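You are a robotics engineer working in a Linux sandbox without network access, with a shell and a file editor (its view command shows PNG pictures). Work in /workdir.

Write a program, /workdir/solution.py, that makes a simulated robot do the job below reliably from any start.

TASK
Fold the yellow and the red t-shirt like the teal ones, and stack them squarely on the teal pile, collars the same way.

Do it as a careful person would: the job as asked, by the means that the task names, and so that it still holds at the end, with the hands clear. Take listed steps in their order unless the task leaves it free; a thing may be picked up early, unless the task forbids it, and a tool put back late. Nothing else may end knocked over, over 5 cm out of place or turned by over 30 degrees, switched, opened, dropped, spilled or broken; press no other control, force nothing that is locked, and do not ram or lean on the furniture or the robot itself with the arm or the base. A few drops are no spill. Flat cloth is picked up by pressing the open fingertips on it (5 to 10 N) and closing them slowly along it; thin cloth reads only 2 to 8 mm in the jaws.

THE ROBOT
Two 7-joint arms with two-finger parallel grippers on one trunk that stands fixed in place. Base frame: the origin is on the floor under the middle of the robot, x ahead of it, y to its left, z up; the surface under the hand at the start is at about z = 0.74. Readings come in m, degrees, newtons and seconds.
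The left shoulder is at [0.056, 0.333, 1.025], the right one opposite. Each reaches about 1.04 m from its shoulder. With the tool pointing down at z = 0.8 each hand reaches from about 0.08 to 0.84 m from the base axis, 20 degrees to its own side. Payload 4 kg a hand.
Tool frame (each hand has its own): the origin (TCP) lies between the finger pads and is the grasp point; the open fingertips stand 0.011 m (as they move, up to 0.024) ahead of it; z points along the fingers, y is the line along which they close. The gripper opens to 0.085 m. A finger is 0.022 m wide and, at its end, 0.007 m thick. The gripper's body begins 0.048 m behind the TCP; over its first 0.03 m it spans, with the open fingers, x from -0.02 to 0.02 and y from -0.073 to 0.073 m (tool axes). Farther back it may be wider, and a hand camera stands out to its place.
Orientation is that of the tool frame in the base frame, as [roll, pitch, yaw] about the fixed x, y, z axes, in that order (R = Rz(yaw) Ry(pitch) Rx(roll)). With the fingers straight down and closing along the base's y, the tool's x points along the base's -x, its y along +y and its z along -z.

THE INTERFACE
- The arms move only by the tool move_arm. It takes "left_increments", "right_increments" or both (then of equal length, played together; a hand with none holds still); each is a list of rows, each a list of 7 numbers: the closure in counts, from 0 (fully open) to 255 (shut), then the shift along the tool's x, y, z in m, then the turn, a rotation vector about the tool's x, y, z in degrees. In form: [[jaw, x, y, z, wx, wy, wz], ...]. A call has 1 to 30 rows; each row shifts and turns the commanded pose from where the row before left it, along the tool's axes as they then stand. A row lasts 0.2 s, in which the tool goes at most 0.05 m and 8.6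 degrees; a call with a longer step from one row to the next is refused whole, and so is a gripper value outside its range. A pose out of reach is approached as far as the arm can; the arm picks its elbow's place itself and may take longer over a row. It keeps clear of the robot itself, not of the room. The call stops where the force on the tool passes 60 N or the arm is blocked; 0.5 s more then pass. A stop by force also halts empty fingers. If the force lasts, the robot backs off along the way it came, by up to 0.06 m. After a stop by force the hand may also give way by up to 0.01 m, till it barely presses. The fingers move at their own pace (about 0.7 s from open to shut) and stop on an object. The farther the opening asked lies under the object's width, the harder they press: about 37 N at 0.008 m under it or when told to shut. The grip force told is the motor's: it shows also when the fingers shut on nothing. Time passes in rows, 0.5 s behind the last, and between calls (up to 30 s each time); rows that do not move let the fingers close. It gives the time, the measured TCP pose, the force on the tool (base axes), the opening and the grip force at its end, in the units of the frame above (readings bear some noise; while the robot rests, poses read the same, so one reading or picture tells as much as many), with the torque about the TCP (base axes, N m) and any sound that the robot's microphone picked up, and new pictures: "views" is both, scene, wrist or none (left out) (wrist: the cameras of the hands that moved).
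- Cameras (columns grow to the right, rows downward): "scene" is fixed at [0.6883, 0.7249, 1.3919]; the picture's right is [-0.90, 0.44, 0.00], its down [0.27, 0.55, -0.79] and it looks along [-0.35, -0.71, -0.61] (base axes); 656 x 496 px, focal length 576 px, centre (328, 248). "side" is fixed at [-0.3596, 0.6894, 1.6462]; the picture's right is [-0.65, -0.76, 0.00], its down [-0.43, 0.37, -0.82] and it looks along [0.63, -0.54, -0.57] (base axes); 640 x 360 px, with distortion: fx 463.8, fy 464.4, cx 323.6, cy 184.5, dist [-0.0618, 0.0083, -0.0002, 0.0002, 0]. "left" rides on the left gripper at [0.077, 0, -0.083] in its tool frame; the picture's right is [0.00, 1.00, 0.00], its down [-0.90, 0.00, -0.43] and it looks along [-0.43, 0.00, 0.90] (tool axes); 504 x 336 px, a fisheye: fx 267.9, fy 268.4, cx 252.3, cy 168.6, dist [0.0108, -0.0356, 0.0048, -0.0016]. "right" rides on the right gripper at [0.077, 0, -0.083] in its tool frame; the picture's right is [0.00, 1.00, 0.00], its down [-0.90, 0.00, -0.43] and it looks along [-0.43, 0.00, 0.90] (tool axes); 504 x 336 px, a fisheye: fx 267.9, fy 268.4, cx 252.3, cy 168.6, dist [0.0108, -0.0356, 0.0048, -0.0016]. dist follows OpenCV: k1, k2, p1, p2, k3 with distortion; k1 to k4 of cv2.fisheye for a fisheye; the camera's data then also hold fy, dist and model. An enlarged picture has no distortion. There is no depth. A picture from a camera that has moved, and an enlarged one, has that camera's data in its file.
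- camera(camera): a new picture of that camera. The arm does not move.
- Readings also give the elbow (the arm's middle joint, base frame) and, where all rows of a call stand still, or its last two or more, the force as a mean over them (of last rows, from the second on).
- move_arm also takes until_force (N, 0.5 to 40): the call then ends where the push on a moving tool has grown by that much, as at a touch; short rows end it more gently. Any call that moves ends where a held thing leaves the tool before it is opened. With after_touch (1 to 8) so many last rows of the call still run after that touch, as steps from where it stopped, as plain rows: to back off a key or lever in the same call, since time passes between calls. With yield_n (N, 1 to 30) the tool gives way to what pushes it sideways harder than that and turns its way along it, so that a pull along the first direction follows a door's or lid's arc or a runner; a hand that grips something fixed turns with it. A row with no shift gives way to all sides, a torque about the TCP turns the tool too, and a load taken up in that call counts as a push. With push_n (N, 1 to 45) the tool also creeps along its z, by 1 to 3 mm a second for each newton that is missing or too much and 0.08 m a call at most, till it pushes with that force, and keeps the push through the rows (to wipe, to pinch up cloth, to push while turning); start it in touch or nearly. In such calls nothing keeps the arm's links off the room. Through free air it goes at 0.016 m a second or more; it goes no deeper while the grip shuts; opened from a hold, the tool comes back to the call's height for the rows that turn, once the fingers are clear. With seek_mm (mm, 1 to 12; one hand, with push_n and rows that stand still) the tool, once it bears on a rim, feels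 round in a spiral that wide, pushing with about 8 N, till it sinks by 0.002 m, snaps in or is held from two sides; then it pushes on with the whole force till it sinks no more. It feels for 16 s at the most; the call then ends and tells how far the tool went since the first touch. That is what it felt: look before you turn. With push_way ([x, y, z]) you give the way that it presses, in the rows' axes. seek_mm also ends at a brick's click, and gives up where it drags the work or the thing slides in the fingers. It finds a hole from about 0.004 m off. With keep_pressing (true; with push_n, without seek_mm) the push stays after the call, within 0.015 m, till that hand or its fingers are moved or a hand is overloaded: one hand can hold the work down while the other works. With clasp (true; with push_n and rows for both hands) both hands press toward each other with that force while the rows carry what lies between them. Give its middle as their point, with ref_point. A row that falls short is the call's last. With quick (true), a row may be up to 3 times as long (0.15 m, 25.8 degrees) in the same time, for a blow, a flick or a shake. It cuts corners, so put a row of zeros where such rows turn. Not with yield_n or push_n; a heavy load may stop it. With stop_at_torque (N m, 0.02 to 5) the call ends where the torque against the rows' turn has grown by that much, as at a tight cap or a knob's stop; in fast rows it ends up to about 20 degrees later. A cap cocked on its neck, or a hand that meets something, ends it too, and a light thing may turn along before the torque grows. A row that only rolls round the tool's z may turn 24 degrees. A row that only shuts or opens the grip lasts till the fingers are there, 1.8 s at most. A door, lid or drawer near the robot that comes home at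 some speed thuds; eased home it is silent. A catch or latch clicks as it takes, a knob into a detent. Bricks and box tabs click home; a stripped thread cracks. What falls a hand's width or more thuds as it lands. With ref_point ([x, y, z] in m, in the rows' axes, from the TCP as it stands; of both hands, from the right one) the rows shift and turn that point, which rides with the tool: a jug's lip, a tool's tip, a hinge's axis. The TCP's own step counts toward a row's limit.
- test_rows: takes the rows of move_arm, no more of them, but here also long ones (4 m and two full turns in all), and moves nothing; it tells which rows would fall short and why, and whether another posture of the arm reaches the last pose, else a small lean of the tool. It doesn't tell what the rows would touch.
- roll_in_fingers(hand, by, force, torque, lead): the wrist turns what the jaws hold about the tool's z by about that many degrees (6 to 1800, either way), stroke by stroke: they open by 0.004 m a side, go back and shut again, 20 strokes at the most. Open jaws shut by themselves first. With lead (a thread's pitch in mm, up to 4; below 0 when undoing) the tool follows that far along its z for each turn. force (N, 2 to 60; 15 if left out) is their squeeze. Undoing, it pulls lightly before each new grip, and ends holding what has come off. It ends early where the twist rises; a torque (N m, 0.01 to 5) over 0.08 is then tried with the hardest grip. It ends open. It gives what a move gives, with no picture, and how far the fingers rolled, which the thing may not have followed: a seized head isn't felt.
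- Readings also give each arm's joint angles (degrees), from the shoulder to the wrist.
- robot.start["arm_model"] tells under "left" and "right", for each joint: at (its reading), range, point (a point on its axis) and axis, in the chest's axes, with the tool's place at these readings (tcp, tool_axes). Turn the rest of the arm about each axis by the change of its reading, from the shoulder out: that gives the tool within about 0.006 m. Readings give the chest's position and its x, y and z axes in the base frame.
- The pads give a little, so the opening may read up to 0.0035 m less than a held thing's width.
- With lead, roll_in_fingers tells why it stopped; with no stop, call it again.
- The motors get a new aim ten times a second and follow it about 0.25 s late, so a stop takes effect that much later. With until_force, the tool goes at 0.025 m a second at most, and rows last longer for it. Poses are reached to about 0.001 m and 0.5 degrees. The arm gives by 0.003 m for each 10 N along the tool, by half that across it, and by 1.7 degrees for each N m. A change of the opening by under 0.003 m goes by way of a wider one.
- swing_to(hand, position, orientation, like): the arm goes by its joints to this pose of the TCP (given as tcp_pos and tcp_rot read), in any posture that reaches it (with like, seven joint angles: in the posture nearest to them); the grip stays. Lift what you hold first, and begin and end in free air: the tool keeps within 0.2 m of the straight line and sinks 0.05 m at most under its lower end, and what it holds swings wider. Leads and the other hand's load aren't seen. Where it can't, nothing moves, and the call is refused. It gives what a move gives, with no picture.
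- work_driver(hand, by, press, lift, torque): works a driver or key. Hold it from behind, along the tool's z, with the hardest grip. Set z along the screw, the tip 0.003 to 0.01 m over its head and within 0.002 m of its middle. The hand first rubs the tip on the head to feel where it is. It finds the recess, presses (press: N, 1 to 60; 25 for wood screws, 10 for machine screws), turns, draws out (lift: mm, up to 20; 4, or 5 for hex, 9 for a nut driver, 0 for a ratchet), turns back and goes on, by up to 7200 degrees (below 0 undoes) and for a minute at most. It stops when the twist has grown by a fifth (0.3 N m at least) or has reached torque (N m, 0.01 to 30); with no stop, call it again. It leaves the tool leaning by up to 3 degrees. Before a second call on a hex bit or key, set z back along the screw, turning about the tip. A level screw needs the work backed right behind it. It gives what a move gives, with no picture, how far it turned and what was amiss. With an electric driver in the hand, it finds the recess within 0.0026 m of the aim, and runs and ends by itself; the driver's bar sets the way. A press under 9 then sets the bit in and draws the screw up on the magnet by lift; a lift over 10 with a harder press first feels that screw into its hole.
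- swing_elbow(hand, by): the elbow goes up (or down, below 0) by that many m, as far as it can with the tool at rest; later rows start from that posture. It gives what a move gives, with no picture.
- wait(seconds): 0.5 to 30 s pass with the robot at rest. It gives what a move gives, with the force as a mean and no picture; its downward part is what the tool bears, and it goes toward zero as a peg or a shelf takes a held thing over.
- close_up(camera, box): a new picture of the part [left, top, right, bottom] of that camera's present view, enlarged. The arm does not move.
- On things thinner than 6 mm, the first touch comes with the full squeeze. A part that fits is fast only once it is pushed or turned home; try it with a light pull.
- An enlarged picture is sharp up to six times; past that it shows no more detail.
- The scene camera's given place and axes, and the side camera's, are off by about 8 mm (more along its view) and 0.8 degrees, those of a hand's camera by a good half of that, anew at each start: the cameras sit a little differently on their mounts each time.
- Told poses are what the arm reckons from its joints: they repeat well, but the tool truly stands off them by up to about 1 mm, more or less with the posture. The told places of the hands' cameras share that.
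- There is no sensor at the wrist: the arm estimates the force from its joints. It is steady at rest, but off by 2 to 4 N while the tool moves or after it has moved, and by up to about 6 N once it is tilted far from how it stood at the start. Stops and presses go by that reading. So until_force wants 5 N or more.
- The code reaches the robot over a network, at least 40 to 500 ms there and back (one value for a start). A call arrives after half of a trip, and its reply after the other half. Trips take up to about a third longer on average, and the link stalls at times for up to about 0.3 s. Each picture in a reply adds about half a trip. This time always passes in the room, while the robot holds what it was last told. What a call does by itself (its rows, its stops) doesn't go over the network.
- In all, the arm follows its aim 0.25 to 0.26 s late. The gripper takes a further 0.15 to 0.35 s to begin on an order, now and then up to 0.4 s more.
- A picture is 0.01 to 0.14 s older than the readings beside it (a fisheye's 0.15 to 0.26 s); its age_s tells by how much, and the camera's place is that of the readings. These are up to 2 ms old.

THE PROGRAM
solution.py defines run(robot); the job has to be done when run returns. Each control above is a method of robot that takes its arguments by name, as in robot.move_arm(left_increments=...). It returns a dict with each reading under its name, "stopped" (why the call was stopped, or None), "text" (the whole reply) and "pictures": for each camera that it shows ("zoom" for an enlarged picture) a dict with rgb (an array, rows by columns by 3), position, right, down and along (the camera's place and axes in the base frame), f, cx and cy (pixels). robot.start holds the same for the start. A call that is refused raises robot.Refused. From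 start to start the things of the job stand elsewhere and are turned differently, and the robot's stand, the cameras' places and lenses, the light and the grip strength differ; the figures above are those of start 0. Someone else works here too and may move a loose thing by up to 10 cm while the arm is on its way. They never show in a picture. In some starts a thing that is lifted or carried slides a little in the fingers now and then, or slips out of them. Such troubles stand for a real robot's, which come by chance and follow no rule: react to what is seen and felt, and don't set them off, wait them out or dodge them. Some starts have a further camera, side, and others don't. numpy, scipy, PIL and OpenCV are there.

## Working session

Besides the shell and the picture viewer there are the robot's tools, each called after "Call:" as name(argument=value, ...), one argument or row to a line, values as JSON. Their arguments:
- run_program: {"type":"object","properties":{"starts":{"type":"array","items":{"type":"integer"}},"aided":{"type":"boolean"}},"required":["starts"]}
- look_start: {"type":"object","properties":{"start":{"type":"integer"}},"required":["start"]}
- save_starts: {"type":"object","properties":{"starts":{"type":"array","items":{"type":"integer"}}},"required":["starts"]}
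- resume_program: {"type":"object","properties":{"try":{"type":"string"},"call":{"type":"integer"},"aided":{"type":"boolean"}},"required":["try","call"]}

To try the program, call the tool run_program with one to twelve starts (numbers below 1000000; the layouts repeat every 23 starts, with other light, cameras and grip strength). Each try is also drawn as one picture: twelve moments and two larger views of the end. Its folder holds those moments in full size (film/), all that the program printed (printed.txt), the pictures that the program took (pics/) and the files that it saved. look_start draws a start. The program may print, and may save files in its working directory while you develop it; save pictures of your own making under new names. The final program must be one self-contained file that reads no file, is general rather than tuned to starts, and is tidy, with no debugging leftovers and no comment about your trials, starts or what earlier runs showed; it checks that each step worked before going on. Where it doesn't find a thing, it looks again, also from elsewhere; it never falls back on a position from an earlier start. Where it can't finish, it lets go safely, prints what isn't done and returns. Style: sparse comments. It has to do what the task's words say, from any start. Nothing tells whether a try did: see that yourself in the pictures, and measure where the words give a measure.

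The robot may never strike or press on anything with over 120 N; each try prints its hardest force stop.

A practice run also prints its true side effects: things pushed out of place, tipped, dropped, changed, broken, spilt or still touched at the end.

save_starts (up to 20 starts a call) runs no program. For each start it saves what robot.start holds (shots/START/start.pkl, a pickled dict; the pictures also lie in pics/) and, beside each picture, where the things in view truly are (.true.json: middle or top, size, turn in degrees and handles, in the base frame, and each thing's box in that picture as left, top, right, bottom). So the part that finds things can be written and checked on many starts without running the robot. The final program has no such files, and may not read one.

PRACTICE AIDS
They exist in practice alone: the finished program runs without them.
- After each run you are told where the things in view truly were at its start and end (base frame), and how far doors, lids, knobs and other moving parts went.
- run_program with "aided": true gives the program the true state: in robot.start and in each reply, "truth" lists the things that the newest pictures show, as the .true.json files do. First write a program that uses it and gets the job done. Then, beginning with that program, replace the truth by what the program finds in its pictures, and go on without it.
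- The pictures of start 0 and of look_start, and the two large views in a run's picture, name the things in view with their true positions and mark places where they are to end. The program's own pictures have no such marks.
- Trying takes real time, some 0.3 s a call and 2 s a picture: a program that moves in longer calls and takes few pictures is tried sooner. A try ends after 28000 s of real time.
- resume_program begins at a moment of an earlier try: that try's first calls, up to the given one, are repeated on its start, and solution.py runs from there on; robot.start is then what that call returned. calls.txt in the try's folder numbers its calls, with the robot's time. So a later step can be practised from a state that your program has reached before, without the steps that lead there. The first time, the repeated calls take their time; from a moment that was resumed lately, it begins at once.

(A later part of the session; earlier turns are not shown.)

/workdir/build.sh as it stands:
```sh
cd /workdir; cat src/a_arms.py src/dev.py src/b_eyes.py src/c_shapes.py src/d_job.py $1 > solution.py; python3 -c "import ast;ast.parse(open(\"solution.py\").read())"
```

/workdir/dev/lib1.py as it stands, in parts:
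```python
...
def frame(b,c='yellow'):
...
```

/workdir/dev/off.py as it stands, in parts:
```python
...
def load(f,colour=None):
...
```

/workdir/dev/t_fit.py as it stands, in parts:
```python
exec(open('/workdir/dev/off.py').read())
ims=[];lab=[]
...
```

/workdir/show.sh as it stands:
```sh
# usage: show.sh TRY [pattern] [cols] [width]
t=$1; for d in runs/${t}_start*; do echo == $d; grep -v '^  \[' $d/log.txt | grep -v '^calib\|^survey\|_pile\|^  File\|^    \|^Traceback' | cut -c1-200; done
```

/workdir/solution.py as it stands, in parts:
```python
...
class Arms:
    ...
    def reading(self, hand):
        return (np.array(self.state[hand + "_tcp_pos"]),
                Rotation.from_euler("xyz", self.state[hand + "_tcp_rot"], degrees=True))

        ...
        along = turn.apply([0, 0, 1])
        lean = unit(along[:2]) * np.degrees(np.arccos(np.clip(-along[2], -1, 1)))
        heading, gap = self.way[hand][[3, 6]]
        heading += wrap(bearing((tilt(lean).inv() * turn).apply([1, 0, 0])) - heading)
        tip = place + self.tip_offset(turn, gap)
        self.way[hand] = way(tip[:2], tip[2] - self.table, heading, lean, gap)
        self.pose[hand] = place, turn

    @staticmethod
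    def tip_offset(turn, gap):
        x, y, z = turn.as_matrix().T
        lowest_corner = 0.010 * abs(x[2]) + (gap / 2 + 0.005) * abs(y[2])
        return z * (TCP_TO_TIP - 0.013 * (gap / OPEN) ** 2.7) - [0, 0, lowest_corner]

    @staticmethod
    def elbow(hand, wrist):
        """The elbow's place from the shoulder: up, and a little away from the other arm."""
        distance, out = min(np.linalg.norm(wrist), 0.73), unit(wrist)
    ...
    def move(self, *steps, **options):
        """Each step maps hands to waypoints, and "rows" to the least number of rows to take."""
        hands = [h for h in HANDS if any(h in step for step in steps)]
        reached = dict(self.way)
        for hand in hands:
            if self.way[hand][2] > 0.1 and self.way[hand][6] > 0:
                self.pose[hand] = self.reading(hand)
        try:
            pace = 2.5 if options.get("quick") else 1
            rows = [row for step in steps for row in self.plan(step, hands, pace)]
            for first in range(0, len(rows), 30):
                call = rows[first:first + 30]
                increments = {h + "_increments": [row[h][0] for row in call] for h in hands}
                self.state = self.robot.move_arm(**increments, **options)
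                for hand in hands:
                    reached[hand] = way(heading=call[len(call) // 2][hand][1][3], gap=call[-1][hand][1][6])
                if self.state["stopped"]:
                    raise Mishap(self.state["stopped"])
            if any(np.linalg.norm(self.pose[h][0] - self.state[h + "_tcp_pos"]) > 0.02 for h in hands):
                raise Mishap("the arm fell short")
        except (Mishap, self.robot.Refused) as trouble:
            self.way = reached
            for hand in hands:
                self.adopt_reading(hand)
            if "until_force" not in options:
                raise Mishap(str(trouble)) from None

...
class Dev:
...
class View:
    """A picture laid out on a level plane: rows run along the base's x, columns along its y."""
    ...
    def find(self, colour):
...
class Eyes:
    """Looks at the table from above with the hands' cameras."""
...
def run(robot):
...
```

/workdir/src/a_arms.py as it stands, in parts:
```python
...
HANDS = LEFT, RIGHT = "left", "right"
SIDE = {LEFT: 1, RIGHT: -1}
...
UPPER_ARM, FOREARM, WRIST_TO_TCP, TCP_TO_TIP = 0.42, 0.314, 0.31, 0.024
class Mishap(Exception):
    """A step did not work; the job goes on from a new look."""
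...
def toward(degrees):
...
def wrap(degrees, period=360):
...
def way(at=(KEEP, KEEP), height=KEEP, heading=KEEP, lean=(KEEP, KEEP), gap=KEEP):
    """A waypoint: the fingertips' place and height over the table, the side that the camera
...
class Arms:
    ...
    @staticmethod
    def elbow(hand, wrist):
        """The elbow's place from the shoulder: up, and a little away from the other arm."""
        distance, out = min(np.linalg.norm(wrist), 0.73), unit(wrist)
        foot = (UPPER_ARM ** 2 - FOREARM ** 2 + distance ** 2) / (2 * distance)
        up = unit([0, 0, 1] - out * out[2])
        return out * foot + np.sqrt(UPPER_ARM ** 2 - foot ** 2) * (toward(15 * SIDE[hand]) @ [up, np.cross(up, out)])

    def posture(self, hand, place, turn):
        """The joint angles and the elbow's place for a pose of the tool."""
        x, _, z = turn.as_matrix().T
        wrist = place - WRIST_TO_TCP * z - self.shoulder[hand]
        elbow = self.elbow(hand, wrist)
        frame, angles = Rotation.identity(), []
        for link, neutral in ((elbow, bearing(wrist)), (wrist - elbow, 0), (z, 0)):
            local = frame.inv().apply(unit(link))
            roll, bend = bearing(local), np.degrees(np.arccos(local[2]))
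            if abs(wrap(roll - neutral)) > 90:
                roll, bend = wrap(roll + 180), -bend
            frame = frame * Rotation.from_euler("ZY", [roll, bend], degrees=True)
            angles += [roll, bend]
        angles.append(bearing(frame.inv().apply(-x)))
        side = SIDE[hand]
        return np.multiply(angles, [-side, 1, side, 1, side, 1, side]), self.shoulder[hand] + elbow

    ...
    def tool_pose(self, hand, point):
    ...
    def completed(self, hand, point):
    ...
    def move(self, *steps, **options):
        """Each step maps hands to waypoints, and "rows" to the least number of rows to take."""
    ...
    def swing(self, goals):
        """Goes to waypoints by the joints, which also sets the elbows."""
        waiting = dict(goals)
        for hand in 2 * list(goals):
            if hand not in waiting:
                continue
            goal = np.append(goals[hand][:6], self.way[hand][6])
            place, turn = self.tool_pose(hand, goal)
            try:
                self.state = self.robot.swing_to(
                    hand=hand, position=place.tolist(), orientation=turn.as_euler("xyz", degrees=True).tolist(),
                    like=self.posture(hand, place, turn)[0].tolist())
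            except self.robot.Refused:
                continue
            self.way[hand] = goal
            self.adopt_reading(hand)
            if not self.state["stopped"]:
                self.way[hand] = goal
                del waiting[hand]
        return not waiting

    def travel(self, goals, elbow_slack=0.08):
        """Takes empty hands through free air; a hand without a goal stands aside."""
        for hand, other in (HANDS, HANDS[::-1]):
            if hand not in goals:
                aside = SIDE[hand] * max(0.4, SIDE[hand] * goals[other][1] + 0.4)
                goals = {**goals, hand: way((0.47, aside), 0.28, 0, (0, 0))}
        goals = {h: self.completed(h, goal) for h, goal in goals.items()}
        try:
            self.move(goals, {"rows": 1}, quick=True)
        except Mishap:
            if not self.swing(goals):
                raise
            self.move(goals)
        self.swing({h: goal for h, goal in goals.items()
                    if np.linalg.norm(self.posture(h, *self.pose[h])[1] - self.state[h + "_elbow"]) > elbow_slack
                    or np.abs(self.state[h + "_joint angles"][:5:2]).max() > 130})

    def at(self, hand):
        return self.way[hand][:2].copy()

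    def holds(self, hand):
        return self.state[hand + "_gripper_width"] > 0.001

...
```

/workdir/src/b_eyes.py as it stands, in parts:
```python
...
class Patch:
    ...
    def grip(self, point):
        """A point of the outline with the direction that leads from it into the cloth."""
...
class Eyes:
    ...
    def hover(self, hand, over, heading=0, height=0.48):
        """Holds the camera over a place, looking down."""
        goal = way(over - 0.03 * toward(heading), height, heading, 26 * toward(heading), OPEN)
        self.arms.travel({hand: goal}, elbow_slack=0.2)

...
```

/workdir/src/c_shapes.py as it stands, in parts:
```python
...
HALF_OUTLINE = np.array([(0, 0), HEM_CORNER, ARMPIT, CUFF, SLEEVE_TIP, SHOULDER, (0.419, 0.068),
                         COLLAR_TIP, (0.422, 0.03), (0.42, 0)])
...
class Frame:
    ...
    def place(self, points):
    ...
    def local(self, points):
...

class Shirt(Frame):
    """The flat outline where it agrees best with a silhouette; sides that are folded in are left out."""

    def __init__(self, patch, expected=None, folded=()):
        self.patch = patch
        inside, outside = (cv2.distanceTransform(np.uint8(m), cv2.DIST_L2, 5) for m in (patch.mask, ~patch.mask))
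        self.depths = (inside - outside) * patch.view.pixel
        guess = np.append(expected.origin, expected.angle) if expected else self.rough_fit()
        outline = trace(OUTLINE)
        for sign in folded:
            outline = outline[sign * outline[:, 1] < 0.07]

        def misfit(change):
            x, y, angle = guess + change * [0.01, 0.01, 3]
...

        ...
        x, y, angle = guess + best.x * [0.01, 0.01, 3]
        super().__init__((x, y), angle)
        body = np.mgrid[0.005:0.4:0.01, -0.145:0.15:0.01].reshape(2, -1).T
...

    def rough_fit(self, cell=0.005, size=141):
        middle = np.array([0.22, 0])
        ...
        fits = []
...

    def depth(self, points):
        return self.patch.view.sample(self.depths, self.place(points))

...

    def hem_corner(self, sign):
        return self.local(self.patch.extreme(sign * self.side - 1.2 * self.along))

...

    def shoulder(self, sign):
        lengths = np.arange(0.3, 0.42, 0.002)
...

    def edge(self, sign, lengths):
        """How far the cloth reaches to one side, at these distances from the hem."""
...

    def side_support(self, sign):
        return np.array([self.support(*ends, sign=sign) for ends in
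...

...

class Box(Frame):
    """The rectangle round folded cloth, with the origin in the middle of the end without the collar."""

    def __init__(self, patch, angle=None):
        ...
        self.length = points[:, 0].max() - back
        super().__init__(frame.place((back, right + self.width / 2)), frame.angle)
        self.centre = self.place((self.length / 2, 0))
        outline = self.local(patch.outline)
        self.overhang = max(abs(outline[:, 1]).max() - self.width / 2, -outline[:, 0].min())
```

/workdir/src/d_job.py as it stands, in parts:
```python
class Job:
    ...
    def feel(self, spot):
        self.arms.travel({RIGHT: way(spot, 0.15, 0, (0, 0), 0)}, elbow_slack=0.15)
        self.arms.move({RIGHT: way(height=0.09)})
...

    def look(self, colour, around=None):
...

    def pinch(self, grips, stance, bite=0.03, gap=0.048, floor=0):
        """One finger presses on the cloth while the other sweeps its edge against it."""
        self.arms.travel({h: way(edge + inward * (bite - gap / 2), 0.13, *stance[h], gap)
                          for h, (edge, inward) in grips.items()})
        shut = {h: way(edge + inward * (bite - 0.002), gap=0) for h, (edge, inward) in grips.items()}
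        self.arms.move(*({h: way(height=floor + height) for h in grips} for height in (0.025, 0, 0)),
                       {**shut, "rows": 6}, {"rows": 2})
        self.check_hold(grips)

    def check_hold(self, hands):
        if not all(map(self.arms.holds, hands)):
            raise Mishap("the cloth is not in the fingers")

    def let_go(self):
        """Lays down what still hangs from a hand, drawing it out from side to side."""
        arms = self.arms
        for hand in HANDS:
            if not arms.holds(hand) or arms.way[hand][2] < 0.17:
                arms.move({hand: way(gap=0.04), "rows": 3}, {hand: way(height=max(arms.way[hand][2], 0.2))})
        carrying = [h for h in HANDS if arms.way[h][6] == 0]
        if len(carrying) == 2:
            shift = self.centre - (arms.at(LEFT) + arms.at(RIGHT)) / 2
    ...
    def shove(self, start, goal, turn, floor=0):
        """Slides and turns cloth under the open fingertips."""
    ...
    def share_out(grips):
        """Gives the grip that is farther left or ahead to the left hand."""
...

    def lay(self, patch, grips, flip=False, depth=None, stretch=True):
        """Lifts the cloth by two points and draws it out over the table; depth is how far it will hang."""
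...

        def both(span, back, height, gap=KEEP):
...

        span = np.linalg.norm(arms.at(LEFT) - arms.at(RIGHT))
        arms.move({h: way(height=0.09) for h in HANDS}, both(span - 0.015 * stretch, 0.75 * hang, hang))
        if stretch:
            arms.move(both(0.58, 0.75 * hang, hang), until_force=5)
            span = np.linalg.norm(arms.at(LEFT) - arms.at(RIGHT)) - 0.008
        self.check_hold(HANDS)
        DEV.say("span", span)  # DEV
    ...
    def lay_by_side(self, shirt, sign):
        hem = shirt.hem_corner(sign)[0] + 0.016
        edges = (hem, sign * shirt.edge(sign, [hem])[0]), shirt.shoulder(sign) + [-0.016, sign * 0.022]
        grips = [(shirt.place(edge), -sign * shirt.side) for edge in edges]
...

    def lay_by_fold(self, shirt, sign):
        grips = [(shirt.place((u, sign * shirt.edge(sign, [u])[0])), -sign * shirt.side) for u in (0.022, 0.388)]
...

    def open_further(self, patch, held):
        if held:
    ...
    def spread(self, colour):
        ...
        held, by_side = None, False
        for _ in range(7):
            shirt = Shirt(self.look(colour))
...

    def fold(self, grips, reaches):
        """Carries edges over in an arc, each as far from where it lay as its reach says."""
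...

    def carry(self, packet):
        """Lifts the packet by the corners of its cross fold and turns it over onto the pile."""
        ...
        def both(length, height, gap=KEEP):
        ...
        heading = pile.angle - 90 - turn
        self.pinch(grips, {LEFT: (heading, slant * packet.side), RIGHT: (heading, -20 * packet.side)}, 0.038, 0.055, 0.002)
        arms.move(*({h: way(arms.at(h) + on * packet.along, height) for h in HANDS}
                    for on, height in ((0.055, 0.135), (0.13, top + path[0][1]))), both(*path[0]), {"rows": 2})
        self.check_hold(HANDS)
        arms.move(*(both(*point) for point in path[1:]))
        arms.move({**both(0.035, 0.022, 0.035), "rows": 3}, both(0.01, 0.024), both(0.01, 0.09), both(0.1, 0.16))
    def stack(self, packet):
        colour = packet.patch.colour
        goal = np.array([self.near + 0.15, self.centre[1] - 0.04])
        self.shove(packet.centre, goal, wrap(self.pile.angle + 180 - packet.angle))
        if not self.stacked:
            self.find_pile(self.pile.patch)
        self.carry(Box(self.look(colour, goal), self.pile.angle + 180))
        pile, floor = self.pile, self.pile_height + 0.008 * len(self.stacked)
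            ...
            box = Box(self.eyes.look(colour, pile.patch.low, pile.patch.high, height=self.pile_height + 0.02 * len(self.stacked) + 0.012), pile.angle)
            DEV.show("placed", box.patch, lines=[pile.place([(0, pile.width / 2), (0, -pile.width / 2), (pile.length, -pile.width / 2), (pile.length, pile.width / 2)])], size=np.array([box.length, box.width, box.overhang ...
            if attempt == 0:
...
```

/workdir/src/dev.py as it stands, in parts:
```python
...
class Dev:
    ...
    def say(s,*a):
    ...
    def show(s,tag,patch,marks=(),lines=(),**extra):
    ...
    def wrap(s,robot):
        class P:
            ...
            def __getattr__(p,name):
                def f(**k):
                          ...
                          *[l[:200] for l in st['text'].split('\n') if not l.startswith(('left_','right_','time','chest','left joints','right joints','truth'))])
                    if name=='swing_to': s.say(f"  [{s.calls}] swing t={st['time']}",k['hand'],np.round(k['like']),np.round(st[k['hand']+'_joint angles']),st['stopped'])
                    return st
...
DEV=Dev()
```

```bash
cd /workdir
python3 - <<'E'
p='src/a_arms.py';s=open(p).read()
s=s.replace('''    def elbow(hand, wrist):
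        """The elbow's place from the shoulder: up, and a little away from the other arm."""''','''    def elbow(wrist):
        """The elbow's place from the shoulder: up, and kept back from the other arm and the room."""''')
s=s.replace('''        return out * foot + np.sqrt(UPPER_ARM ** 2 - foot ** 2) * (toward(15 * SIDE[hand]) @ [up, np.cross(up, out)])''','''        swivel = toward(np.clip(-100 * wrist[1], -15, 15)) @ [up, np.cross(up, out)]
        return out * foot + np.sqrt(UPPER_ARM ** 2 - foot ** 2) * swivel''')
s=s.replace("self.elbow(hand, wrist)","self.elbow(wrist)")
a=s.index('    def travel(self');b=s.index('    def at(self')
s=s[:a]+'''    def travel(self, goals):
        """Takes empty hands through free air; a hand without a goal stands aside."""
        for hand, other in (HANDS, HANDS[::-1]):
            if hand not in goals:
                aside = SIDE[hand] * max(0.33, SIDE[hand] * goals[other][1] + 0.38)
                goals = {hand: way((0.47, aside), 0.28, 0, (0, 0)), **goals}
        goals = {h: self.completed(h, goal) for h, goal in goals.items()}
        self.swing({h: goal for h, goal in goals.items()
                    if abs(self.posture(h, *self.tool_pose(h, goal)) - self.state[h + "_joint angles"]).max() > 15})
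        self.move(goals)

    def raise_elbow(self, hand):
        try:
            self.state = self.robot.swing_elbow(hand=hand, by=0.2)
        except self.robot.Refused:
            pass

'''+s[b:]
s=s.replace('''"""The joint angles and the elbow's place for a pose of the tool."""''','''"""The joint angles for a pose of the tool."""''')
s=s.replace("side, 1, side]), self.shoulder[hand] + elbow","side, 1, side])")
s=s.replace("like=self.posture(hand, place, turn)[0].tolist())","like=self.posture(hand, place, turn).tolist())")
s=s.replace('''    def holds(self, hand):
        return self.state[hand + "_gripper_width"] > 0.001''','''    def holds(self, hand, least=0.001):
        return self.state[hand + "_gripper_width"] > least''')
open(p,'w').write(s)

p='src/b_eyes.py';s=open(p).read()
s=s.replace(", elbow_slack=0.2","")
open(p,'w').write(s)

p='src/c_shapes.py';s=open(p).read()
# move the measuring methods to a common base
a=s.index('    def hem_corner');b=s.index('    def shoulder(');c=s.index('    def edge(');d=s.index('    def side_support')
common=s[a:b]+s[c:d];s=s[:a]+s[b:c]+s[d:]
s=s.replace('class Shirt(Frame):','''class Cloth(Frame):
    """A silhouette measured in such axes."""

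    def __init__(self, patch, origin, angle):
        super().__init__(origin, angle)
        self.patch, self.colour, self.outline = patch, patch.colour, self.local(patch.outline)

    def hem_corner(self, sign):
        return self.outline[np.argmax(self.outline @ [-1.2, sign])]

    def sleeve_tip(self, sign):
        return self.outline[np.argmax(self.outline @ [0.3, sign])]

    def edge(self, sign, lengths):
        """How far the cloth reaches to one side, at these distances from the hem."""
        close = abs(np.subtract.outer(lengths, self.outline[:, 0])) < 0.008
        return np.where(close, sign * self.outline[:, 1], 0).max(axis=-1)

    def end(self, sign, offsets):
        """How far along the cloth ends, at the collar (1) or opposite (-1), at these distances from the middle."""
        close = abs(np.subtract.outer(offsets, self.outline[:, 1])) < 0.002
        return sign * np.where(close, sign * self.outline[:, 0], -0.1).max(axis=-1)


class Shirt(Cloth):''')
s=s.replace("        self.patch = patch\n        inside","        inside").replace("super().__init__((x, y), angle)","super().__init__(patch, (x, y), angle)")
s=s.replace("class Box(Frame)","class Box(Cloth)").replace("        self.patch = patch\n        steps","        steps")
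s=s.replace("super().__init__(frame.place((back","super().__init__(patch, frame.place((back")
s=s.replace('''        outline = self.local(patch.outline)
        self.overhang = max(abs(outline[:, 1]).max() - self.width / 2, -outline[:, 0].min())
''','''        self.overhang = max(abs(self.outline[:, 1]).max() - self.width / 2, -self.outline[:, 0].min())

    def collar(self):
        """How far to the side of the middle line the neckline lies."""
        offsets, shifts = np.arange(-0.07, 0.071, 0.004), np.arange(-0.04, 0.041, 0.002)
        neckline = np.interp(abs(offsets), *HALF_OUTLINE[:4:-1, ::-1].T)
        gaps = self.end(1, np.add.outer(shifts, offsets)) - neckline
        gaps -= np.median(gaps, axis=1, keepdims=True)
        return shifts[np.argmin(np.minimum(abs(gaps), 0.008).sum(axis=1))]
''')
open(p,'w').write(s)

p='src/d_job.py';s=open(p).read()
s=s.replace(", elbow_slack=0.15","")
a=s.index('    def pinch(self');b=s.index('    def check_hold')
s=s[:a]+'''    def pinch(self, grips, stance, bite=0.03, gap=0.048, floor=0):
        """One finger presses on the cloth while the other sweeps its edge against it."""
        arms = self.arms
        arms.travel({h: way(edge + inward * (bite - gap / 2), 0.1, *stance[h], gap)
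                     for h, (edge, inward) in grips.items()})
        loose = dict(grips)
        for deeper in (0, 0.012):
            if deeper:
                arms.move(*({h: way(edge + inward * (reach - gap / 2), height, gap=gap)
                             for h, (edge, inward) in loose.items()} | {"rows": 2}
                            for reach, height in ((bite, 0.004), (bite, 0.03), (bite + deeper, 0.03))))
            shut = {h: way(edge + inward * (bite + deeper - 0.002), gap=0) for h, (edge, inward) in loose.items()}
            arms.move(*({h: way(height=floor + height) for h in loose} for height in (0.025, 0, 0)),
                      {**shut, "rows": 6}, {"rows": 2})
            DEV.say("pinch", *[arms.state[h + "_gripper_width"] * 1000 for h in loose])  # DEV
            loose = {h: grip for h, grip in loose.items() if not arms.holds(h, 0.0018)}
            if not loose:
                break
        self.check_hold(grips)

'''+s[b:]
a=s.index('    def lay_by_fold');b=s.index('    def open_further');s=s[:a]+s[b:]
s=s.replace(", depth=None, stretch=True):",", depth=None):")
s=s.replace('''both(span - 0.015 * stretch, 0.75 * hang, hang))
        if stretch:
            arms.move(both(0.58, 0.75 * hang, hang), until_force=5)
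            span = np.linalg.norm(arms.at(LEFT) - arms.at(RIGHT)) - 0.008
''','''both(span - 0.015, 0.75 * hang, hang))
        arms.move(both(0.58, 0.75 * hang, hang), until_force=5)
        span = np.linalg.norm(arms.at(LEFT) - arms.at(RIGHT)) - 0.008
''')
s=s.replace("shirt.edge(sign, [hem])[0]), shirt.shoulder","shirt.edge(sign, hem)), shirt.shoulder")
s=s.replace("for _ in range(7):","for _ in range(10):")
a=s.index('    def fold(self');b=s.index('    def carry(self')
s=s[:a]+'''    def fold(self, grips):
        """Carries edges over in an arc; each grip is an edge, its way in and the distance to the fold."""
        arms = self.arms
        grips = self.share_out(grips) if len(grips) == 2 else {LEFT if grips[0][0][1] > 0 else RIGHT: grips[0]}
        edges = {h: grip[:2] for h, grip in grips.items()}
        stance = self.stance(edges, 0)
        self.pinch(edges, stance)
        arc, push, lift = [{}, {}, {}, {}], {}, {}
        for hand, (edge, inward, flap) in grips.items():
            start, goal = arms.at(hand), edge + (2 * flap - 0.012) * inward
            distance = np.linalg.norm(goal - start)
            for step, share, rise, lean in zip(arc, (0.16, 0.5, 0.83, 1), (0.26, 0.39, 0.26, 0), (0, 15, 30, 35)):
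                step[hand] = way(start + share * (goal - start), 0.014 + rise * distance,
                                 lean=stance[hand][1] - lean * inward)
            push[hand], lift[hand] = way(goal + 0.03 * inward), way(goal + 0.04 * inward, 0.11)
        arms.move(*arc)
        arms.move({**{h: way(gap=0.028) for h in grips}, "rows": 2}, {"rows": 1}, push, lift)

    def fold_side(self, cloth, sign, sleeve, lines):
        """Folds a side in by the hem and the sleeve, along a line given by its distance at these two."""
        hem = cloth.end(-1, sign * (cloth.edge(sign, 0.03) - 0.02)).clip(-0.015, 0.015) + 0.017
        points = (hem, sign * cloth.edge(sign, hem)), sleeve
        grips = [(cloth.place(point), -sign * cloth.side, abs(point[1]) - line) for point, line in zip(points, lines)]
        DEV.show("fold", cloth.patch, [g[:2] for g in grips], [cloth.place(np.c_[[0, 0.4], sign * np.array(lines)])], flaps=np.array([g[2] for g in grips]))  # DEV
        self.fold(grips)
        box = Box(self.look(cloth.colour), cloth.angle)
        DEV.say("folded", box.width, box.length, box.overhang, "collar", box.collar(), *[box.edge(g, np.arange(0.02, 0.39, 0.06)) - g * box.collar() for g in (sign, -sign)])  # DEV
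        return box

    def fold_sides(self, shirt, sign):
        """The second sleeve was held and lies tucked under; it is taken doubled."""
        width = self.pile.width
        box = self.fold_side(shirt, sign, shirt.sleeve_tip(sign), (width / 2, width / 2 + 0.004))
        lengths = np.arange(0.04, 0.39, 0.02)
        first = np.polyfit(lengths, box.edge(sign, lengths), 1)
        box = self.fold_side(box, -sign, (0.355, -sign * box.edge(-sign, 0.355)), width - np.polyval(first, (0.02, 0.36)))
        DEV.show("strip", box.patch)  # DEV
        if abs(box.width - width) > 0.035:
            raise Mishap("the sides are folded askew")
        return box

    def fold_in_half(self, strip):
        angle = self.pile.angle + 180
        self.shove(strip.centre, (self.front + 0.225, self.centre[1] - 0.02), wrap(angle - strip.angle))
        strip = Box(self.look(strip.colour), angle)
        offsets = np.array([1, -1]) * (strip.width / 2 - 0.026)
        grips = [(strip.place((hem, offset)), strip.along, strip.length - hem - self.pile.length + 0.004)
                 for hem, offset in zip(strip.end(-1, offsets), offsets)]
        DEV.show("turned", strip.patch, [g[:2] for g in grips], size=np.array([strip.length, strip.width, strip.overhang, strip.collar()]), angle=strip.angle)  # DEV
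        self.fold(grips)
        box = Box(self.look(strip.colour, strip.place((0.32, 0))), strip.angle)
        if abs(box.length + 0.01 - self.pile.length) > 0.03 or box.overhang > 0.025:
            DEV.show("packet", box.patch, size=np.array([box.length, box.width, box.overhang]))  # DEV
            raise Mishap("the cross fold is askew")
        return box

'''+s[b:]
s=s.replace("RIGHT: (heading, -20 * packet.side)","RIGHT: (heading, -10 * packet.side)")
s=s.replace('''both(*path[0]), {"rows": 2})
        self.check_hold(HANDS)''','''both(*path[0]), {"rows": 2})
        arms.raise_elbow(RIGHT)
        self.check_hold(HANDS)''')
s=s.replace('''        colour = packet.patch.colour
        goal = np.array([self.near + 0.15, self.centre[1] - 0.04])
        self.shove(packet.centre, goal, wrap(self.pile.angle + 180 - packet.angle))
''','''        colour = packet.colour
''')
s=s.replace("self.carry(Box(self.look(colour, goal), self.pile.angle + 180))","self.carry(packet)")
s=s.replace("size=np.array([box.length, box.width, box.overhang]), off=","size=np.array([box.length, box.width, box.overhang, box.collar()]), off=")
open(p,'w').write(s)

p='src/dev.py';s=open(p).read()
s=s.replace("""                    if name=='swing_to':""","""                    if 'right_elbow' in st and st['right_elbow'][1]<getattr(s,'elbow',-.45): s.elbow=st['right_elbow'][1];s.say('elbow',s.elbow,'call',s.calls)
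                    if 'leant' in st['text']: s.say('LEANT',s.calls)
                    if name=='swing_elbow': s.say(f"  [{s.calls}] elbow t={st['time']}",st['right_elbow'],st['right_tcp_pos'])
                    if name=='swing_to':""")
open(p,'w').write(s)
E
sh build.sh; cat > tmp/t.py <<'E'
exec(open('dev/off.py').read())
for f in sorted(glob.glob('runs/022_start3*/v*.pkl')):
    if not any(k in f for k in ('fold','placed','carry','pile')): continue
    p,d=load(f)
    b=Box(p,90 if 'fold' in f else 180 if 'carry' in f else 0);t=d['truth'].get(p.colour)
    print(f[14:-4],np.round([b.length,b.width,b.collar(),b.local(np.array(t['neck'][:2]))[1] if t else 0,b.edge(1,.2),b.end(-1,.05)],3))
E
python3 tmp/t.py
```

```text
30/v01_pile [ 0.22   0.179  0.002  0.     0.091 -0.   ]
30/v05_fold [ 0.436  0.342 -0.04  -0.034  0.155  0.006]
30/v06_fold [ 0.433  0.267  0.034  0.029  0.135 -0.   ]
30/v08_fold [ 0.434  0.287  0.04   0.056  0.139 -0.008]
30/v09_fold [ 0.432  0.203  0.    -0.002  0.1   -0.003]
30/v11_pile [ 0.22   0.179  0.002  0.     0.091 -0.001]
30/v12_carry [ 0.224  0.214 -0.018 -0.01   0.107  0.   ]
30/v13_placed [ 0.222  0.206 -0.002  0.011  0.091 -0.001]
30/v14_placed [ 0.225  0.205 -0.002  0.012  0.092  0.   ]
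30/v20_fold [ 0.434  0.333  0.03   0.029  0.168 -0.006]
30/v21_fold [ 0.435  0.253 -0.024 -0.029  0.126 -0.   ]
30/v23_fold [ 0.432  0.277  0.03  -0.07   0.124  0.003]
30/v24_fold [ 0.432  0.198 -0.002 -0.009  0.102 -0.001]
30/v26_carry [ 0.212  0.204 -0.006 -0.013  0.089  0.   ]
30/v27_placed [ 0.213  0.202 -0.002  0.002  0.081  0.003]
30/v28_placed [0.212 0.2   0.    0.001 0.082 0.001]
30/v29_placed [0.213 0.201 0.    0.002 0.085 0.001]
31/v01_pile [ 0.221  0.181  0.002  0.     0.092 -0.001]
31/v05_fold [ 0.438  0.343 -0.026 -0.018  0.15   0.001]
31/v06_fold [ 0.437  0.268  0.038  0.036  0.137 -0.004]
31/v08_fold [ 0.437  0.284  0.04   0.062  0.142 -0.009]
31/v09_fold [ 0.441  0.204  0.008  0.008  0.103 -0.002]
31/v11_pile [ 0.221  0.18   0.002  0.     0.092 -0.001]
31/v12_carry [ 0.214  0.208  0.004  0.004  0.091 -0.003]
31/v13_placed [ 0.215  0.209 -0.008 -0.01   0.09   0.   ]
31/v14_placed [ 0.219  0.21  -0.008 -0.009  0.093 -0.001]
31/v18_fold [ 0.437  0.342 -0.022 -0.023  0.152  0.001]
31/v19_fold [ 0.439  0.266  0.03   0.029  0.135 -0.002]
31/v21_fold [ 0.438  0.283  0.04   0.054  0.14  -0.006]
31/v22_fold [ 0.44   0.202  0.006  0.004  0.101 -0.003]
31/v24_carry [ 0.218  0.212  0.    -0.002  0.109  0.   ]
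```

Call:
run_program(
  starts=[24,25,26,30,31,33,41,43],
  aided=true,
)

```text
start 24: the program ran to its end; ended at 119 s after 44 calls; force stops 0; side effects: none; picture: runs/023_start24/film.png
truly, at the start (base frame, m): yellow t-shirt middle [0.526, 0.305, 0.766], its own corners (two of the hem, then the upper outer ends) [[0.541, 0.293, 0.741], [0.525, 0.358, 0.741], [0.515, 0.399, 0.745], [0.568, 0.215, 0.741]], the middle of its top edge [0.559, 0.415, 0.741], 24% lying open; red t-shirt middle [0.749, -0.368, 0.766], its own corners (two of the hem, then the upper outer ends) [[0.766, -0.359, 0.741], [0.7, -0.347, 0.741], [0.658, -0.34, 0.745], [0.848, -0.365, 0.741]], the middle of its top edge [0.661, -0.293, 0.741], 24% lying open; folded teal t-shirt middle [0.435, -0.385, 0.771], turned -89.0 degrees; folded teal t-shirt middle [0.445, -0.38, 0.75], turned -91.0 degrees
truly, at the end (base frame, m): yellow t-shirt middle [0.526, 0.305, 0.766], its own corners (two of the hem, then the upper outer ends) [[0.541, 0.293, 0.741], [0.525, 0.358, 0.741], [0.515, 0.399, 0.745], [0.568, 0.215, 0.741]], the middle of its top edge [0.559, 0.415, 0.741], 24% lying open; red t-shirt middle [0.749, -0.368, 0.766], its own corners (two of the hem, then the upper outer ends) [[0.766, -0.359, 0.741], [0.7, -0.347, 0.741], [0.658, -0.34, 0.745], [0.848, -0.365, 0.741]], the middle of its top edge [0.661, -0.293, 0.741], 24% lying open; folded teal t-shirt middle [0.435, -0.385, 0.771], turned -89.0 degrees; folded teal t-shirt middle [0.445, -0.38, 0.75], turned -91.0 degrees

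start 25: the program ran to its end; ended at 133 s after 44 calls; force stops 0; side effects: none; picture: runs/023_start25/film.png
truly, at the start (base frame, m): yellow t-shirt middle [0.634, 0.244, 0.766], its own corners (two of the hem, then the upper outer ends) [[0.653, 0.242, 0.741], [0.605, 0.288, 0.741], [0.574, 0.317, 0.745], [0.717, 0.19, 0.741]], the middle of its top edge [0.603, 0.354, 0.741], 24% lying open; red t-shirt middle [0.797, -0.461, 0.766], its own corners (two of the hem, then the upper outer ends) [[0.816, -0.467, 0.741], [0.778, -0.412, 0.741], [0.754, -0.377, 0.745], [0.868, -0.53, 0.741]], the middle of its top edge [0.79, -0.347, 0.741], 24% lying open; folded teal t-shirt middle [0.485, -0.484, 0.771], turned -89.0 degrees; folded teal t-shirt middle [0.495, -0.48, 0.75], turned -91.0 degrees
truly, at the end (base frame, m): yellow t-shirt middle [0.634, 0.244, 0.766], its own corners (two of the hem, then the upper outer ends) [[0.653, 0.242, 0.741], [0.605, 0.288, 0.741], [0.574, 0.317, 0.745], [0.717, 0.19, 0.741]], the middle of its top edge [0.603, 0.354, 0.741], 24% lying open; red t-shirt middle [0.797, -0.461, 0.766], its own corners (two of the hem, then the upper outer ends) [[0.816, -0.467, 0.741], [0.778, -0.412, 0.741], [0.754, -0.377, 0.745], [0.868, -0.53, 0.741]], the middle of its top edge [0.79, -0.347, 0.741], 24% lying open; folded teal t-shirt middle [0.485, -0.484, 0.771], turned -89.0 degrees; folded teal t-shirt middle [0.495, -0.48, 0.75], turned -91.0 degrees

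start 26: the program ran to its end; ended at 122 s after 44 calls; force stops 0; side effects: none; picture: runs/023_start26/film.png
truly, at the start (base frame, m): yellow t-shirt middle [0.482, 0.319, 0.766], its own corners (two of the hem, then the upper outer ends) [[0.497, 0.307, 0.741], [0.481, 0.372, 0.741], [0.471, 0.413, 0.745], [0.525, 0.229, 0.741]], the middle of its top edge [0.515, 0.429, 0.741], 24% lying open; red t-shirt middle [0.756, -0.397, 0.766], its own corners (two of the hem, then the upper outer ends) [[0.775, -0.398, 0.741], [0.725, -0.354, 0.741], [0.693, -0.326, 0.745], [0.841, -0.447, 0.741]], the middle of its top edge [0.72, -0.288, 0.741], 24% lying open; folded teal t-shirt middle [0.435, -0.385, 0.771], turned -89.0 degrees; folded teal t-shirt middle [0.445, -0.381, 0.75], turned -91.0 degrees
truly, at the end (base frame, m): yellow t-shirt middle [0.482, 0.319, 0.766], its own corners (two of the hem, then the upper outer ends) [[0.497, 0.307, 0.741], [0.481, 0.372, 0.741], [0.471, 0.413, 0.745], [0.525, 0.229, 0.741]], the middle of its top edge [0.515, 0.429, 0.741], 24% lying open; red t-shirt middle [0.756, -0.397, 0.766], its own corners (two of the hem, then the upper outer ends) [[0.775, -0.398, 0.741], [0.725, -0.354, 0.741], [0.693, -0.326, 0.745], [0.841, -0.447, 0.741]], the middle of its top edge [0.72, -0.288, 0.741], 24% lying open; folded teal t-shirt middle [0.435, -0.385, 0.771], turned -89.0 degrees; folded teal t-shirt middle [0.445, -0.381, 0.75], turned -91.0 degrees

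start 30: the program ran to its end; ended at 131 s after 44 calls; force stops 0; side effects: none; picture: runs/023_start30/film.png
truly, at the start (base frame, m): yellow t-shirt middle [0.394, 0.291, 0.766], its own corners (two of the hem, then the upper outer ends) [[0.413, 0.287, 0.741], [0.371, 0.339, 0.741], [0.344, 0.372, 0.745], [0.47, 0.228, 0.741]], the middle of its top edge [0.378, 0.405, 0.741], 24% lying open; red t-shirt middle [0.64, -0.368, 0.766], its own corners (two of the hem, then the upper outer ends) [[0.658, -0.362, 0.741], [0.595, -0.34, 0.741], [0.555, -0.327, 0.745], [0.738, -0.381, 0.741]], the middle of its top edge [0.565, -0.281, 0.741], 24% lying open; folded teal t-shirt middle [0.335, -0.385, 0.771], turned -89.0 degrees
truly, at the end (base frame, m): yellow t-shirt middle [0.394, 0.291, 0.766], its own corners (two of the hem, then the upper outer ends) [[0.413, 0.287, 0.741], [0.371, 0.339, 0.741], [0.344, 0.372, 0.745], [0.47, 0.228, 0.741]], the middle of its top edge [0.378, 0.405, 0.741], 24% lying open; red t-shirt middle [0.64, -0.368, 0.766], its own corners (two of the hem, then the upper outer ends) [[0.658, -0.362, 0.741], [0.595, -0.34, 0.741], [0.555, -0.327, 0.745], [0.738, -0.381, 0.741]], the middle of its top edge [0.565, -0.281, 0.741], 24% lying open; folded teal t-shirt middle [0.335, -0.385, 0.771], turned -89.0 degrees; folded teal t-shirt middle [0.345, -0.381, 0.75], turned -91.0 degrees

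start 31: the program ran to its end; ended at 129 s after 44 calls; force stops 0; side effects: none; picture: runs/023_start31/film.png
truly, at the start (base frame, m): yellow t-shirt middle [0.464, 0.407, 0.766], its own corners (two of the hem, then the upper outer ends) [[0.483, 0.406, 0.741], [0.432, 0.449, 0.741], [0.399, 0.475, 0.745], [0.551, 0.36, 0.741]], the middle of its top edge [0.424, 0.514, 0.741], 24% lying open; red t-shirt middle [0.694, -0.265, 0.766], its own corners (two of the hem, then the upper outer ends) [[0.713, -0.262, 0.741], [0.656, -0.227, 0.741], [0.619, -0.206, 0.745], [0.787, -0.298, 0.741]], the middle of its top edge [0.64, -0.163, 0.741], 24% lying open; folded teal t-shirt middle [0.385, -0.335, 0.771], turned -89.0 degrees; folded teal t-shirt middle [0.395, -0.33, 0.75], turned -91.0 degrees
truly, at the end (base frame, m): yellow t-shirt middle [0.464, 0.407, 0.766], its own corners (two of the hem, then the upper outer ends) [[0.483, 0.406, 0.741], [0.432, 0.449, 0.741], [0.399, 0.475, 0.745], [0.551, 0.36, 0.741]], the middle of its top edge [0.424, 0.514, 0.741], 24% lying open; red t-shirt middle [0.694, -0.265, 0.766], its own corners (two of the hem, then the upper outer ends) [[0.713, -0.262, 0.741], [0.656, -0.227, 0.741], [0.619, -0.206, 0.745], [0.787, -0.298, 0.741]], the middle of its top edge [0.64, -0.163, 0.741], 24% lying open; folded teal t-shirt middle [0.385, -0.335, 0.771], turned -89.0 degrees; folded teal t-shirt middle [0.395, -0.33, 0.75], turned -91.0 degrees

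start 33: the program ran to its end; ended at 120 s after 44 calls; force stops 0; side effects: none; picture: runs/023_start33/film.png
truly, at the start (base frame, m): yellow t-shirt middle [0.609, 0.334, 0.766], its own corners (two of the hem, then the upper outer ends) [[0.628, 0.33, 0.741], [0.586, 0.382, 0.741], [0.56, 0.415, 0.745], [0.685, 0.27, 0.741]], the middle of its top edge [0.593, 0.448, 0.741], 24% lying open; red t-shirt middle [0.746, -0.377, 0.766], its own corners (two of the hem, then the upper outer ends) [[0.765, -0.374, 0.741], [0.707, -0.342, 0.741], [0.669, -0.322, 0.745], [0.841, -0.406, 0.741]], the middle of its top edge [0.687, -0.278, 0.741], 24% lying open; folded teal t-shirt middle [0.435, -0.385, 0.771], turned -89.0 degrees; folded teal t-shirt middle [0.445, -0.381, 0.75], turned -91.0 degrees
truly, at the end (base frame, m): yellow t-shirt middle [0.609, 0.334, 0.766], its own corners (two of the hem, then the upper outer ends) [[0.628, 0.33, 0.741], [0.586, 0.382, 0.741], [0.56, 0.415, 0.745], [0.685, 0.27, 0.741]], the middle of its top edge [0.593, 0.448, 0.741], 24% lying open; red t-shirt middle [0.746, -0.377, 0.766], its own corners (two of the hem, then the upper outer ends) [[0.765, -0.374, 0.741], [0.707, -0.342, 0.741], [0.669, -0.322, 0.745], [0.841, -0.406, 0.741]], the middle of its top edge [0.687, -0.278, 0.741], 24% lying open; folded teal t-shirt middle [0.435, -0.385, 0.771], turned -89.0 degrees; folded teal t-shirt middle [0.445, -0.381, 0.75], turned -91.0 degrees

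start 41: the program ran to its end; ended at 126 s after 44 calls; force stops 0; side effects: none; picture: runs/023_start41/film.png
truly, at the start (base frame, m): yellow t-shirt middle [0.662, 0.359, 0.766], its own corners (two of the hem, then the upper outer ends) [[0.68, 0.357, 0.741], [0.631, 0.403, 0.741], [0.6, 0.431, 0.745], [0.746, 0.307, 0.741]], the middle of its top edge [0.628, 0.469, 0.741], 24% lying open; red t-shirt middle [0.806, -0.37, 0.766], its own corners (two of the hem, then the upper outer ends) [[0.824, -0.368, 0.741], [0.768, -0.332, 0.741], [0.733, -0.309, 0.745], [0.898, -0.406, 0.741]], the middle of its top edge [0.754, -0.267, 0.741], 24% lying open; folded teal t-shirt middle [0.485, -0.335, 0.771], turned -89.0 degrees; folded teal t-shirt middle [0.495, -0.331, 0.75], turned -91.0 degrees
truly, at the end (base frame, m): yellow t-shirt middle [0.662, 0.359, 0.766], its own corners (two of the hem, then the upper outer ends) [[0.68, 0.357, 0.741], [0.631, 0.403, 0.741], [0.6, 0.431, 0.745], [0.746, 0.307, 0.741]], the middle of its top edge [0.628, 0.469, 0.741], 24% lying open; red t-shirt middle [0.806, -0.37, 0.766], its own corners (two of the hem, then the upper outer ends) [[0.824, -0.368, 0.741], [0.768, -0.332, 0.741], [0.733, -0.309, 0.745], [0.898, -0.406, 0.741]], the middle of its top edge [0.754, -0.267, 0.741], 24% lying open; folded teal t-shirt middle [0.485, -0.335, 0.771], turned -89.0 degrees; folded teal t-shirt middle [0.495, -0.331, 0.75], turned -91.0 degrees

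start 43: the program ran to its end; ended at 109 s after 39 calls; force stops 0; side effects: none; picture: runs/023_start43/film.png
truly, at the start (base frame, m): yellow t-shirt middle [0.564, 0.045, 0.766], its own corners (two of the hem, then the upper outer ends) [[0.579, 0.033, 0.741], [0.562, 0.098, 0.741], [0.551, 0.139, 0.745], [0.607, -0.044, 0.741]], the middle of its top edge [0.595, 0.155, 0.741], 24% lying open; red t-shirt middle [0.675, -0.637, 0.766], its own corners (two of the hem, then the upper outer ends) [[0.693, -0.633, 0.741], [0.634, -0.602, 0.741], [0.597, -0.583, 0.745], [0.77, -0.664, 0.741]], the middle of its top edge [0.614, -0.539, 0.741], 24% lying open; folded teal t-shirt middle [0.385, -0.635, 0.771], turned -89.0 degrees; folded teal t-shirt middle [0.395, -0.63, 0.75], turned -91.0 degrees
truly, at the end (base frame, m): yellow t-shirt middle [0.564, 0.045, 0.766], its own corners (two of the hem, then the upper outer ends) [[0.579, 0.033, 0.741], [0.562, 0.098, 0.741], [0.551, 0.139, 0.745], [0.607, -0.044, 0.741]], the middle of its top edge [0.595, 0.155, 0.741], 24% lying open; red t-shirt middle [0.675, -0.637, 0.766], its own corners (two of the hem, then the upper outer ends) [[0.693, -0.633, 0.741], [0.634, -0.602, 0.741], [0.597, -0.583, 0.745], [0.77, -0.664, 0.741]], the middle of its top edge [0.614, -0.539, 0.741], 24% lying open
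```

```bash
cd /workdir && sh show.sh 023 | grep -v '^span\|_lay \|_side \|^fit\|^pinch\|_strip\|^elbow'; for d in runs/023*; do grep '^elbow' $d/log.txt | tail -1; done; python3 rows.py 023 'fold|strip|turned|packet|carry|placed' 240 24 25 26 30
```

```text
== runs/023_start24
AttributeError: 'Shirt' object has no attribute 'patch'

== runs/023_start25
AttributeError: 'Shirt' object has no attribute 'patch'

== runs/023_start26
AttributeError: 'Shirt' object has no attribute 'patch'

== runs/023_start30
AttributeError: 'Shirt' object has no attribute 'patch'

== runs/023_start31
AttributeError: 'Shirt' object has no attribute 'patch'

== runs/023_start33
AttributeError: 'Shirt' object has no attribute 'patch'

== runs/023_start41
AttributeError: 'Shirt' object has no attribute 'patch'

== runs/023_start43
AttributeError: 'Shirt' object has no attribute 'patch'

elbow -0.457 call 35
Traceback (most recent call last):
  File "/workdir/rows.py", line 15, in <module>
    R=np.vstack(R);R=R[:,:np.nonzero(R.any(axis=(0,2)))[0].max()+1];cv2.imwrite('tmp/m.png',R)
    return _nx.concatenate(arrs, 0, dtype=dtype, casting=casting)
           ~~~~~~~~~~~~~~~^^^^^^^^^^^^^^^^^^^^^^^^^^^^^^^^^^^^^^^
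ValueError: need at least one array to concatenate
```

View /workdir/tmp/m.png

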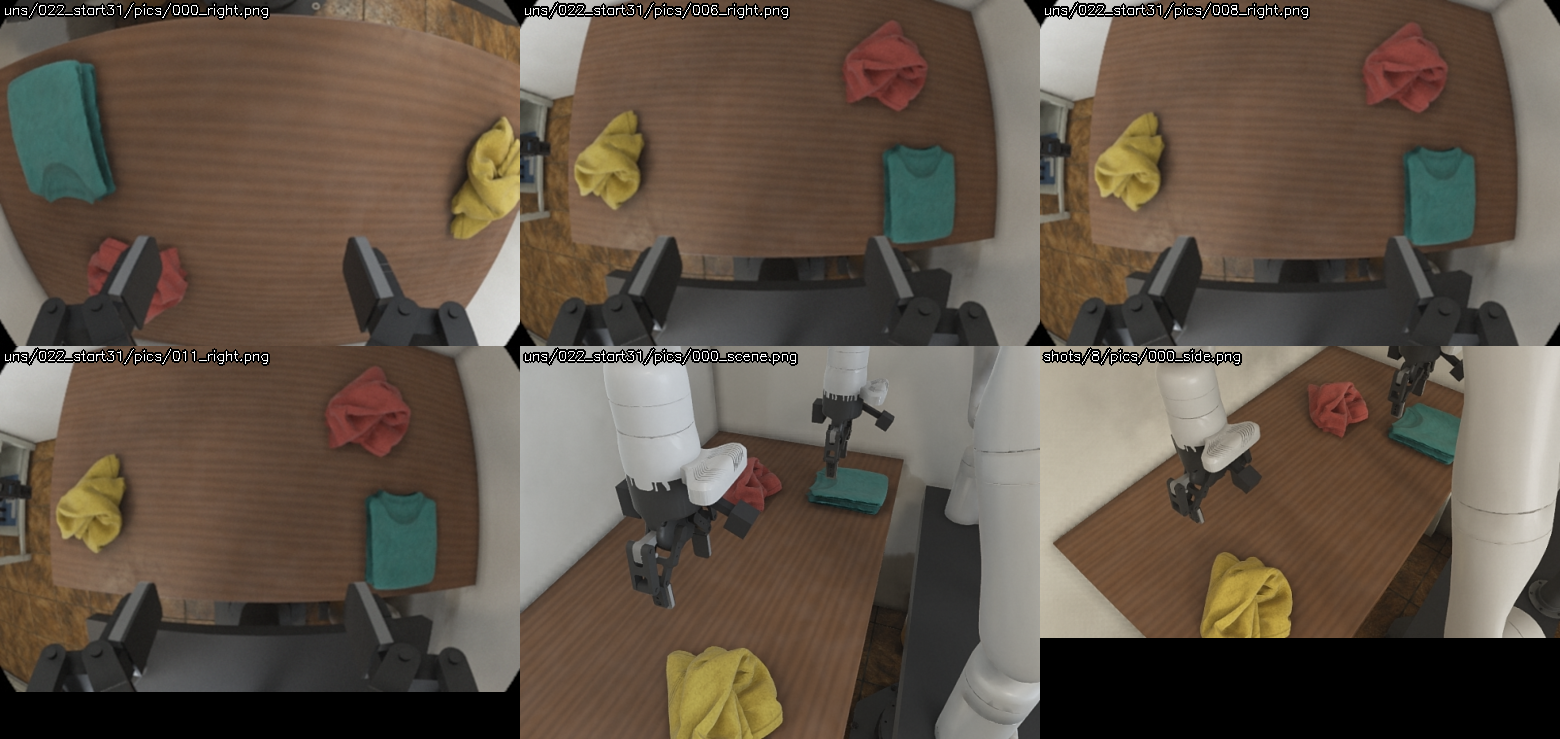

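```bash
cd /workdir && python3 - <<'E'
p='src/c_shapes.py';s=open(p).read()
s=s.replace("else self.rough_fit()","else self.rough_fit(patch)").replace("    def rough_fit(self, cell","    @staticmethod\n    def rough_fit(patch, cell")
a=s.index('    def rough_fit');b=s.index('    def depth')
s=s[:a]+s[a:b].replace('self.patch','patch')+s[b:]
open(p,'w').write(s)
E
cat > dev/mock.py <<'E'
# smoke test: kinematic robot + recorded silhouettes.  usage: mock.py [solution.py] [run dir] [view numbers...]
import sys,glob,pickle
src=sys.argv[1] if len(sys.argv)>1 else 'solution.py'
exec(open(src).read())
d=sys.argv[2] if len(sys.argv)>2 else 'runs/022_start30'
seq=[int(a) for a in sys.argv[3:]] or [2,3,4,5,6,9,-9,12,13,14,14,15,16,17,20,21,24,-24,26,27,28,29,29,29]
def patch(n):
    k=pickle.load(open(glob.glob(f'{d}/v{abs(n):02d}_*.pkl')[0],'rb'));v=View(*k['view']);p=v.find(k['colour'])
    if n<0:
        for a in ('rgb','seen','hue','warmth'): setattr(v,a,np.ascontiguousarray(np.rot90(getattr(v,a))))
        p=v.find(k['colour'])
    return p
class Robot:
    class Refused(Exception): pass
    start=pickle.load(open('shots/7/start.pkl','rb'))
    def __init__(s): s.st=dict(s.start,text='',stopped=None);s.n=0
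    def move_arm(s,**k):
        s.n+=1
        for h in HANDS:
            rows=k.get(h+'_increments') or []
            assert len(rows)<=30
            for r in rows:
                assert 0<=r[0]<=255 and np.isfinite(r).all(),r
                R=Rotation.from_euler('xyz',s.st[h+'_tcp_rot'],degrees=True);p=s.st[h+'_tcp_pos']+R.apply(r[1:4])
                if 'until_force' in k and (p[2]<(.80 if p[1]<-.3 else .764) or abs(R.apply(r[1:4])[1])>.01): break
                s.st[h+'_tcp_pos']=p;s.st[h+'_tcp_rot']=(R*Rotation.from_rotvec(r[4:],degrees=True)).as_euler('xyz',degrees=True)
                s.st[h+'_gripper_width']=max(.003,.085*(1-r[0]/255))
        return dict(s.st)
    def swing_to(s,hand,position,orientation,like): s.st[hand+'_tcp_pos']=np.array(position);s.st[hand+'_tcp_rot']=orientation;s.st[hand+'_joint angles']=like;return dict(s.st)
    def swing_elbow(s,**k): return dict(s.st)
    def wait(s,**k): return dict(s.st)
    def camera(s,**k): return dict(s.st)
def look(self,colour,*a,**k):
    if colour=='teal': return patch(1)
    while patch(seq[0]).colour!=colour and len(seq)>1: seq.pop(0)
    return patch(seq.pop(0) if len(seq)>1 else seq[0])
Eyes.look=look;Eyes.search=lambda self,c,*a,**k:patch({'teal':1,'yellow':2,'red':15}[c])
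if 'DEV' in globals():
    Dev.say=lambda s,*a:print(*a) if str(a[0]).startswith(('MISHAP','Trace')) else None
    Dev.show=lambda s,tag,*a,**k:print(tag,end=' ')
r=Robot();run(r);print('\ncalls',r.n)
E
sh build.sh && python3 dev/mock.py
```

```text
pile lay lay side fold fold strip turned pile carry placed placed lay lay side fold fold strip turned carry placed placed placed 
calls 106
```

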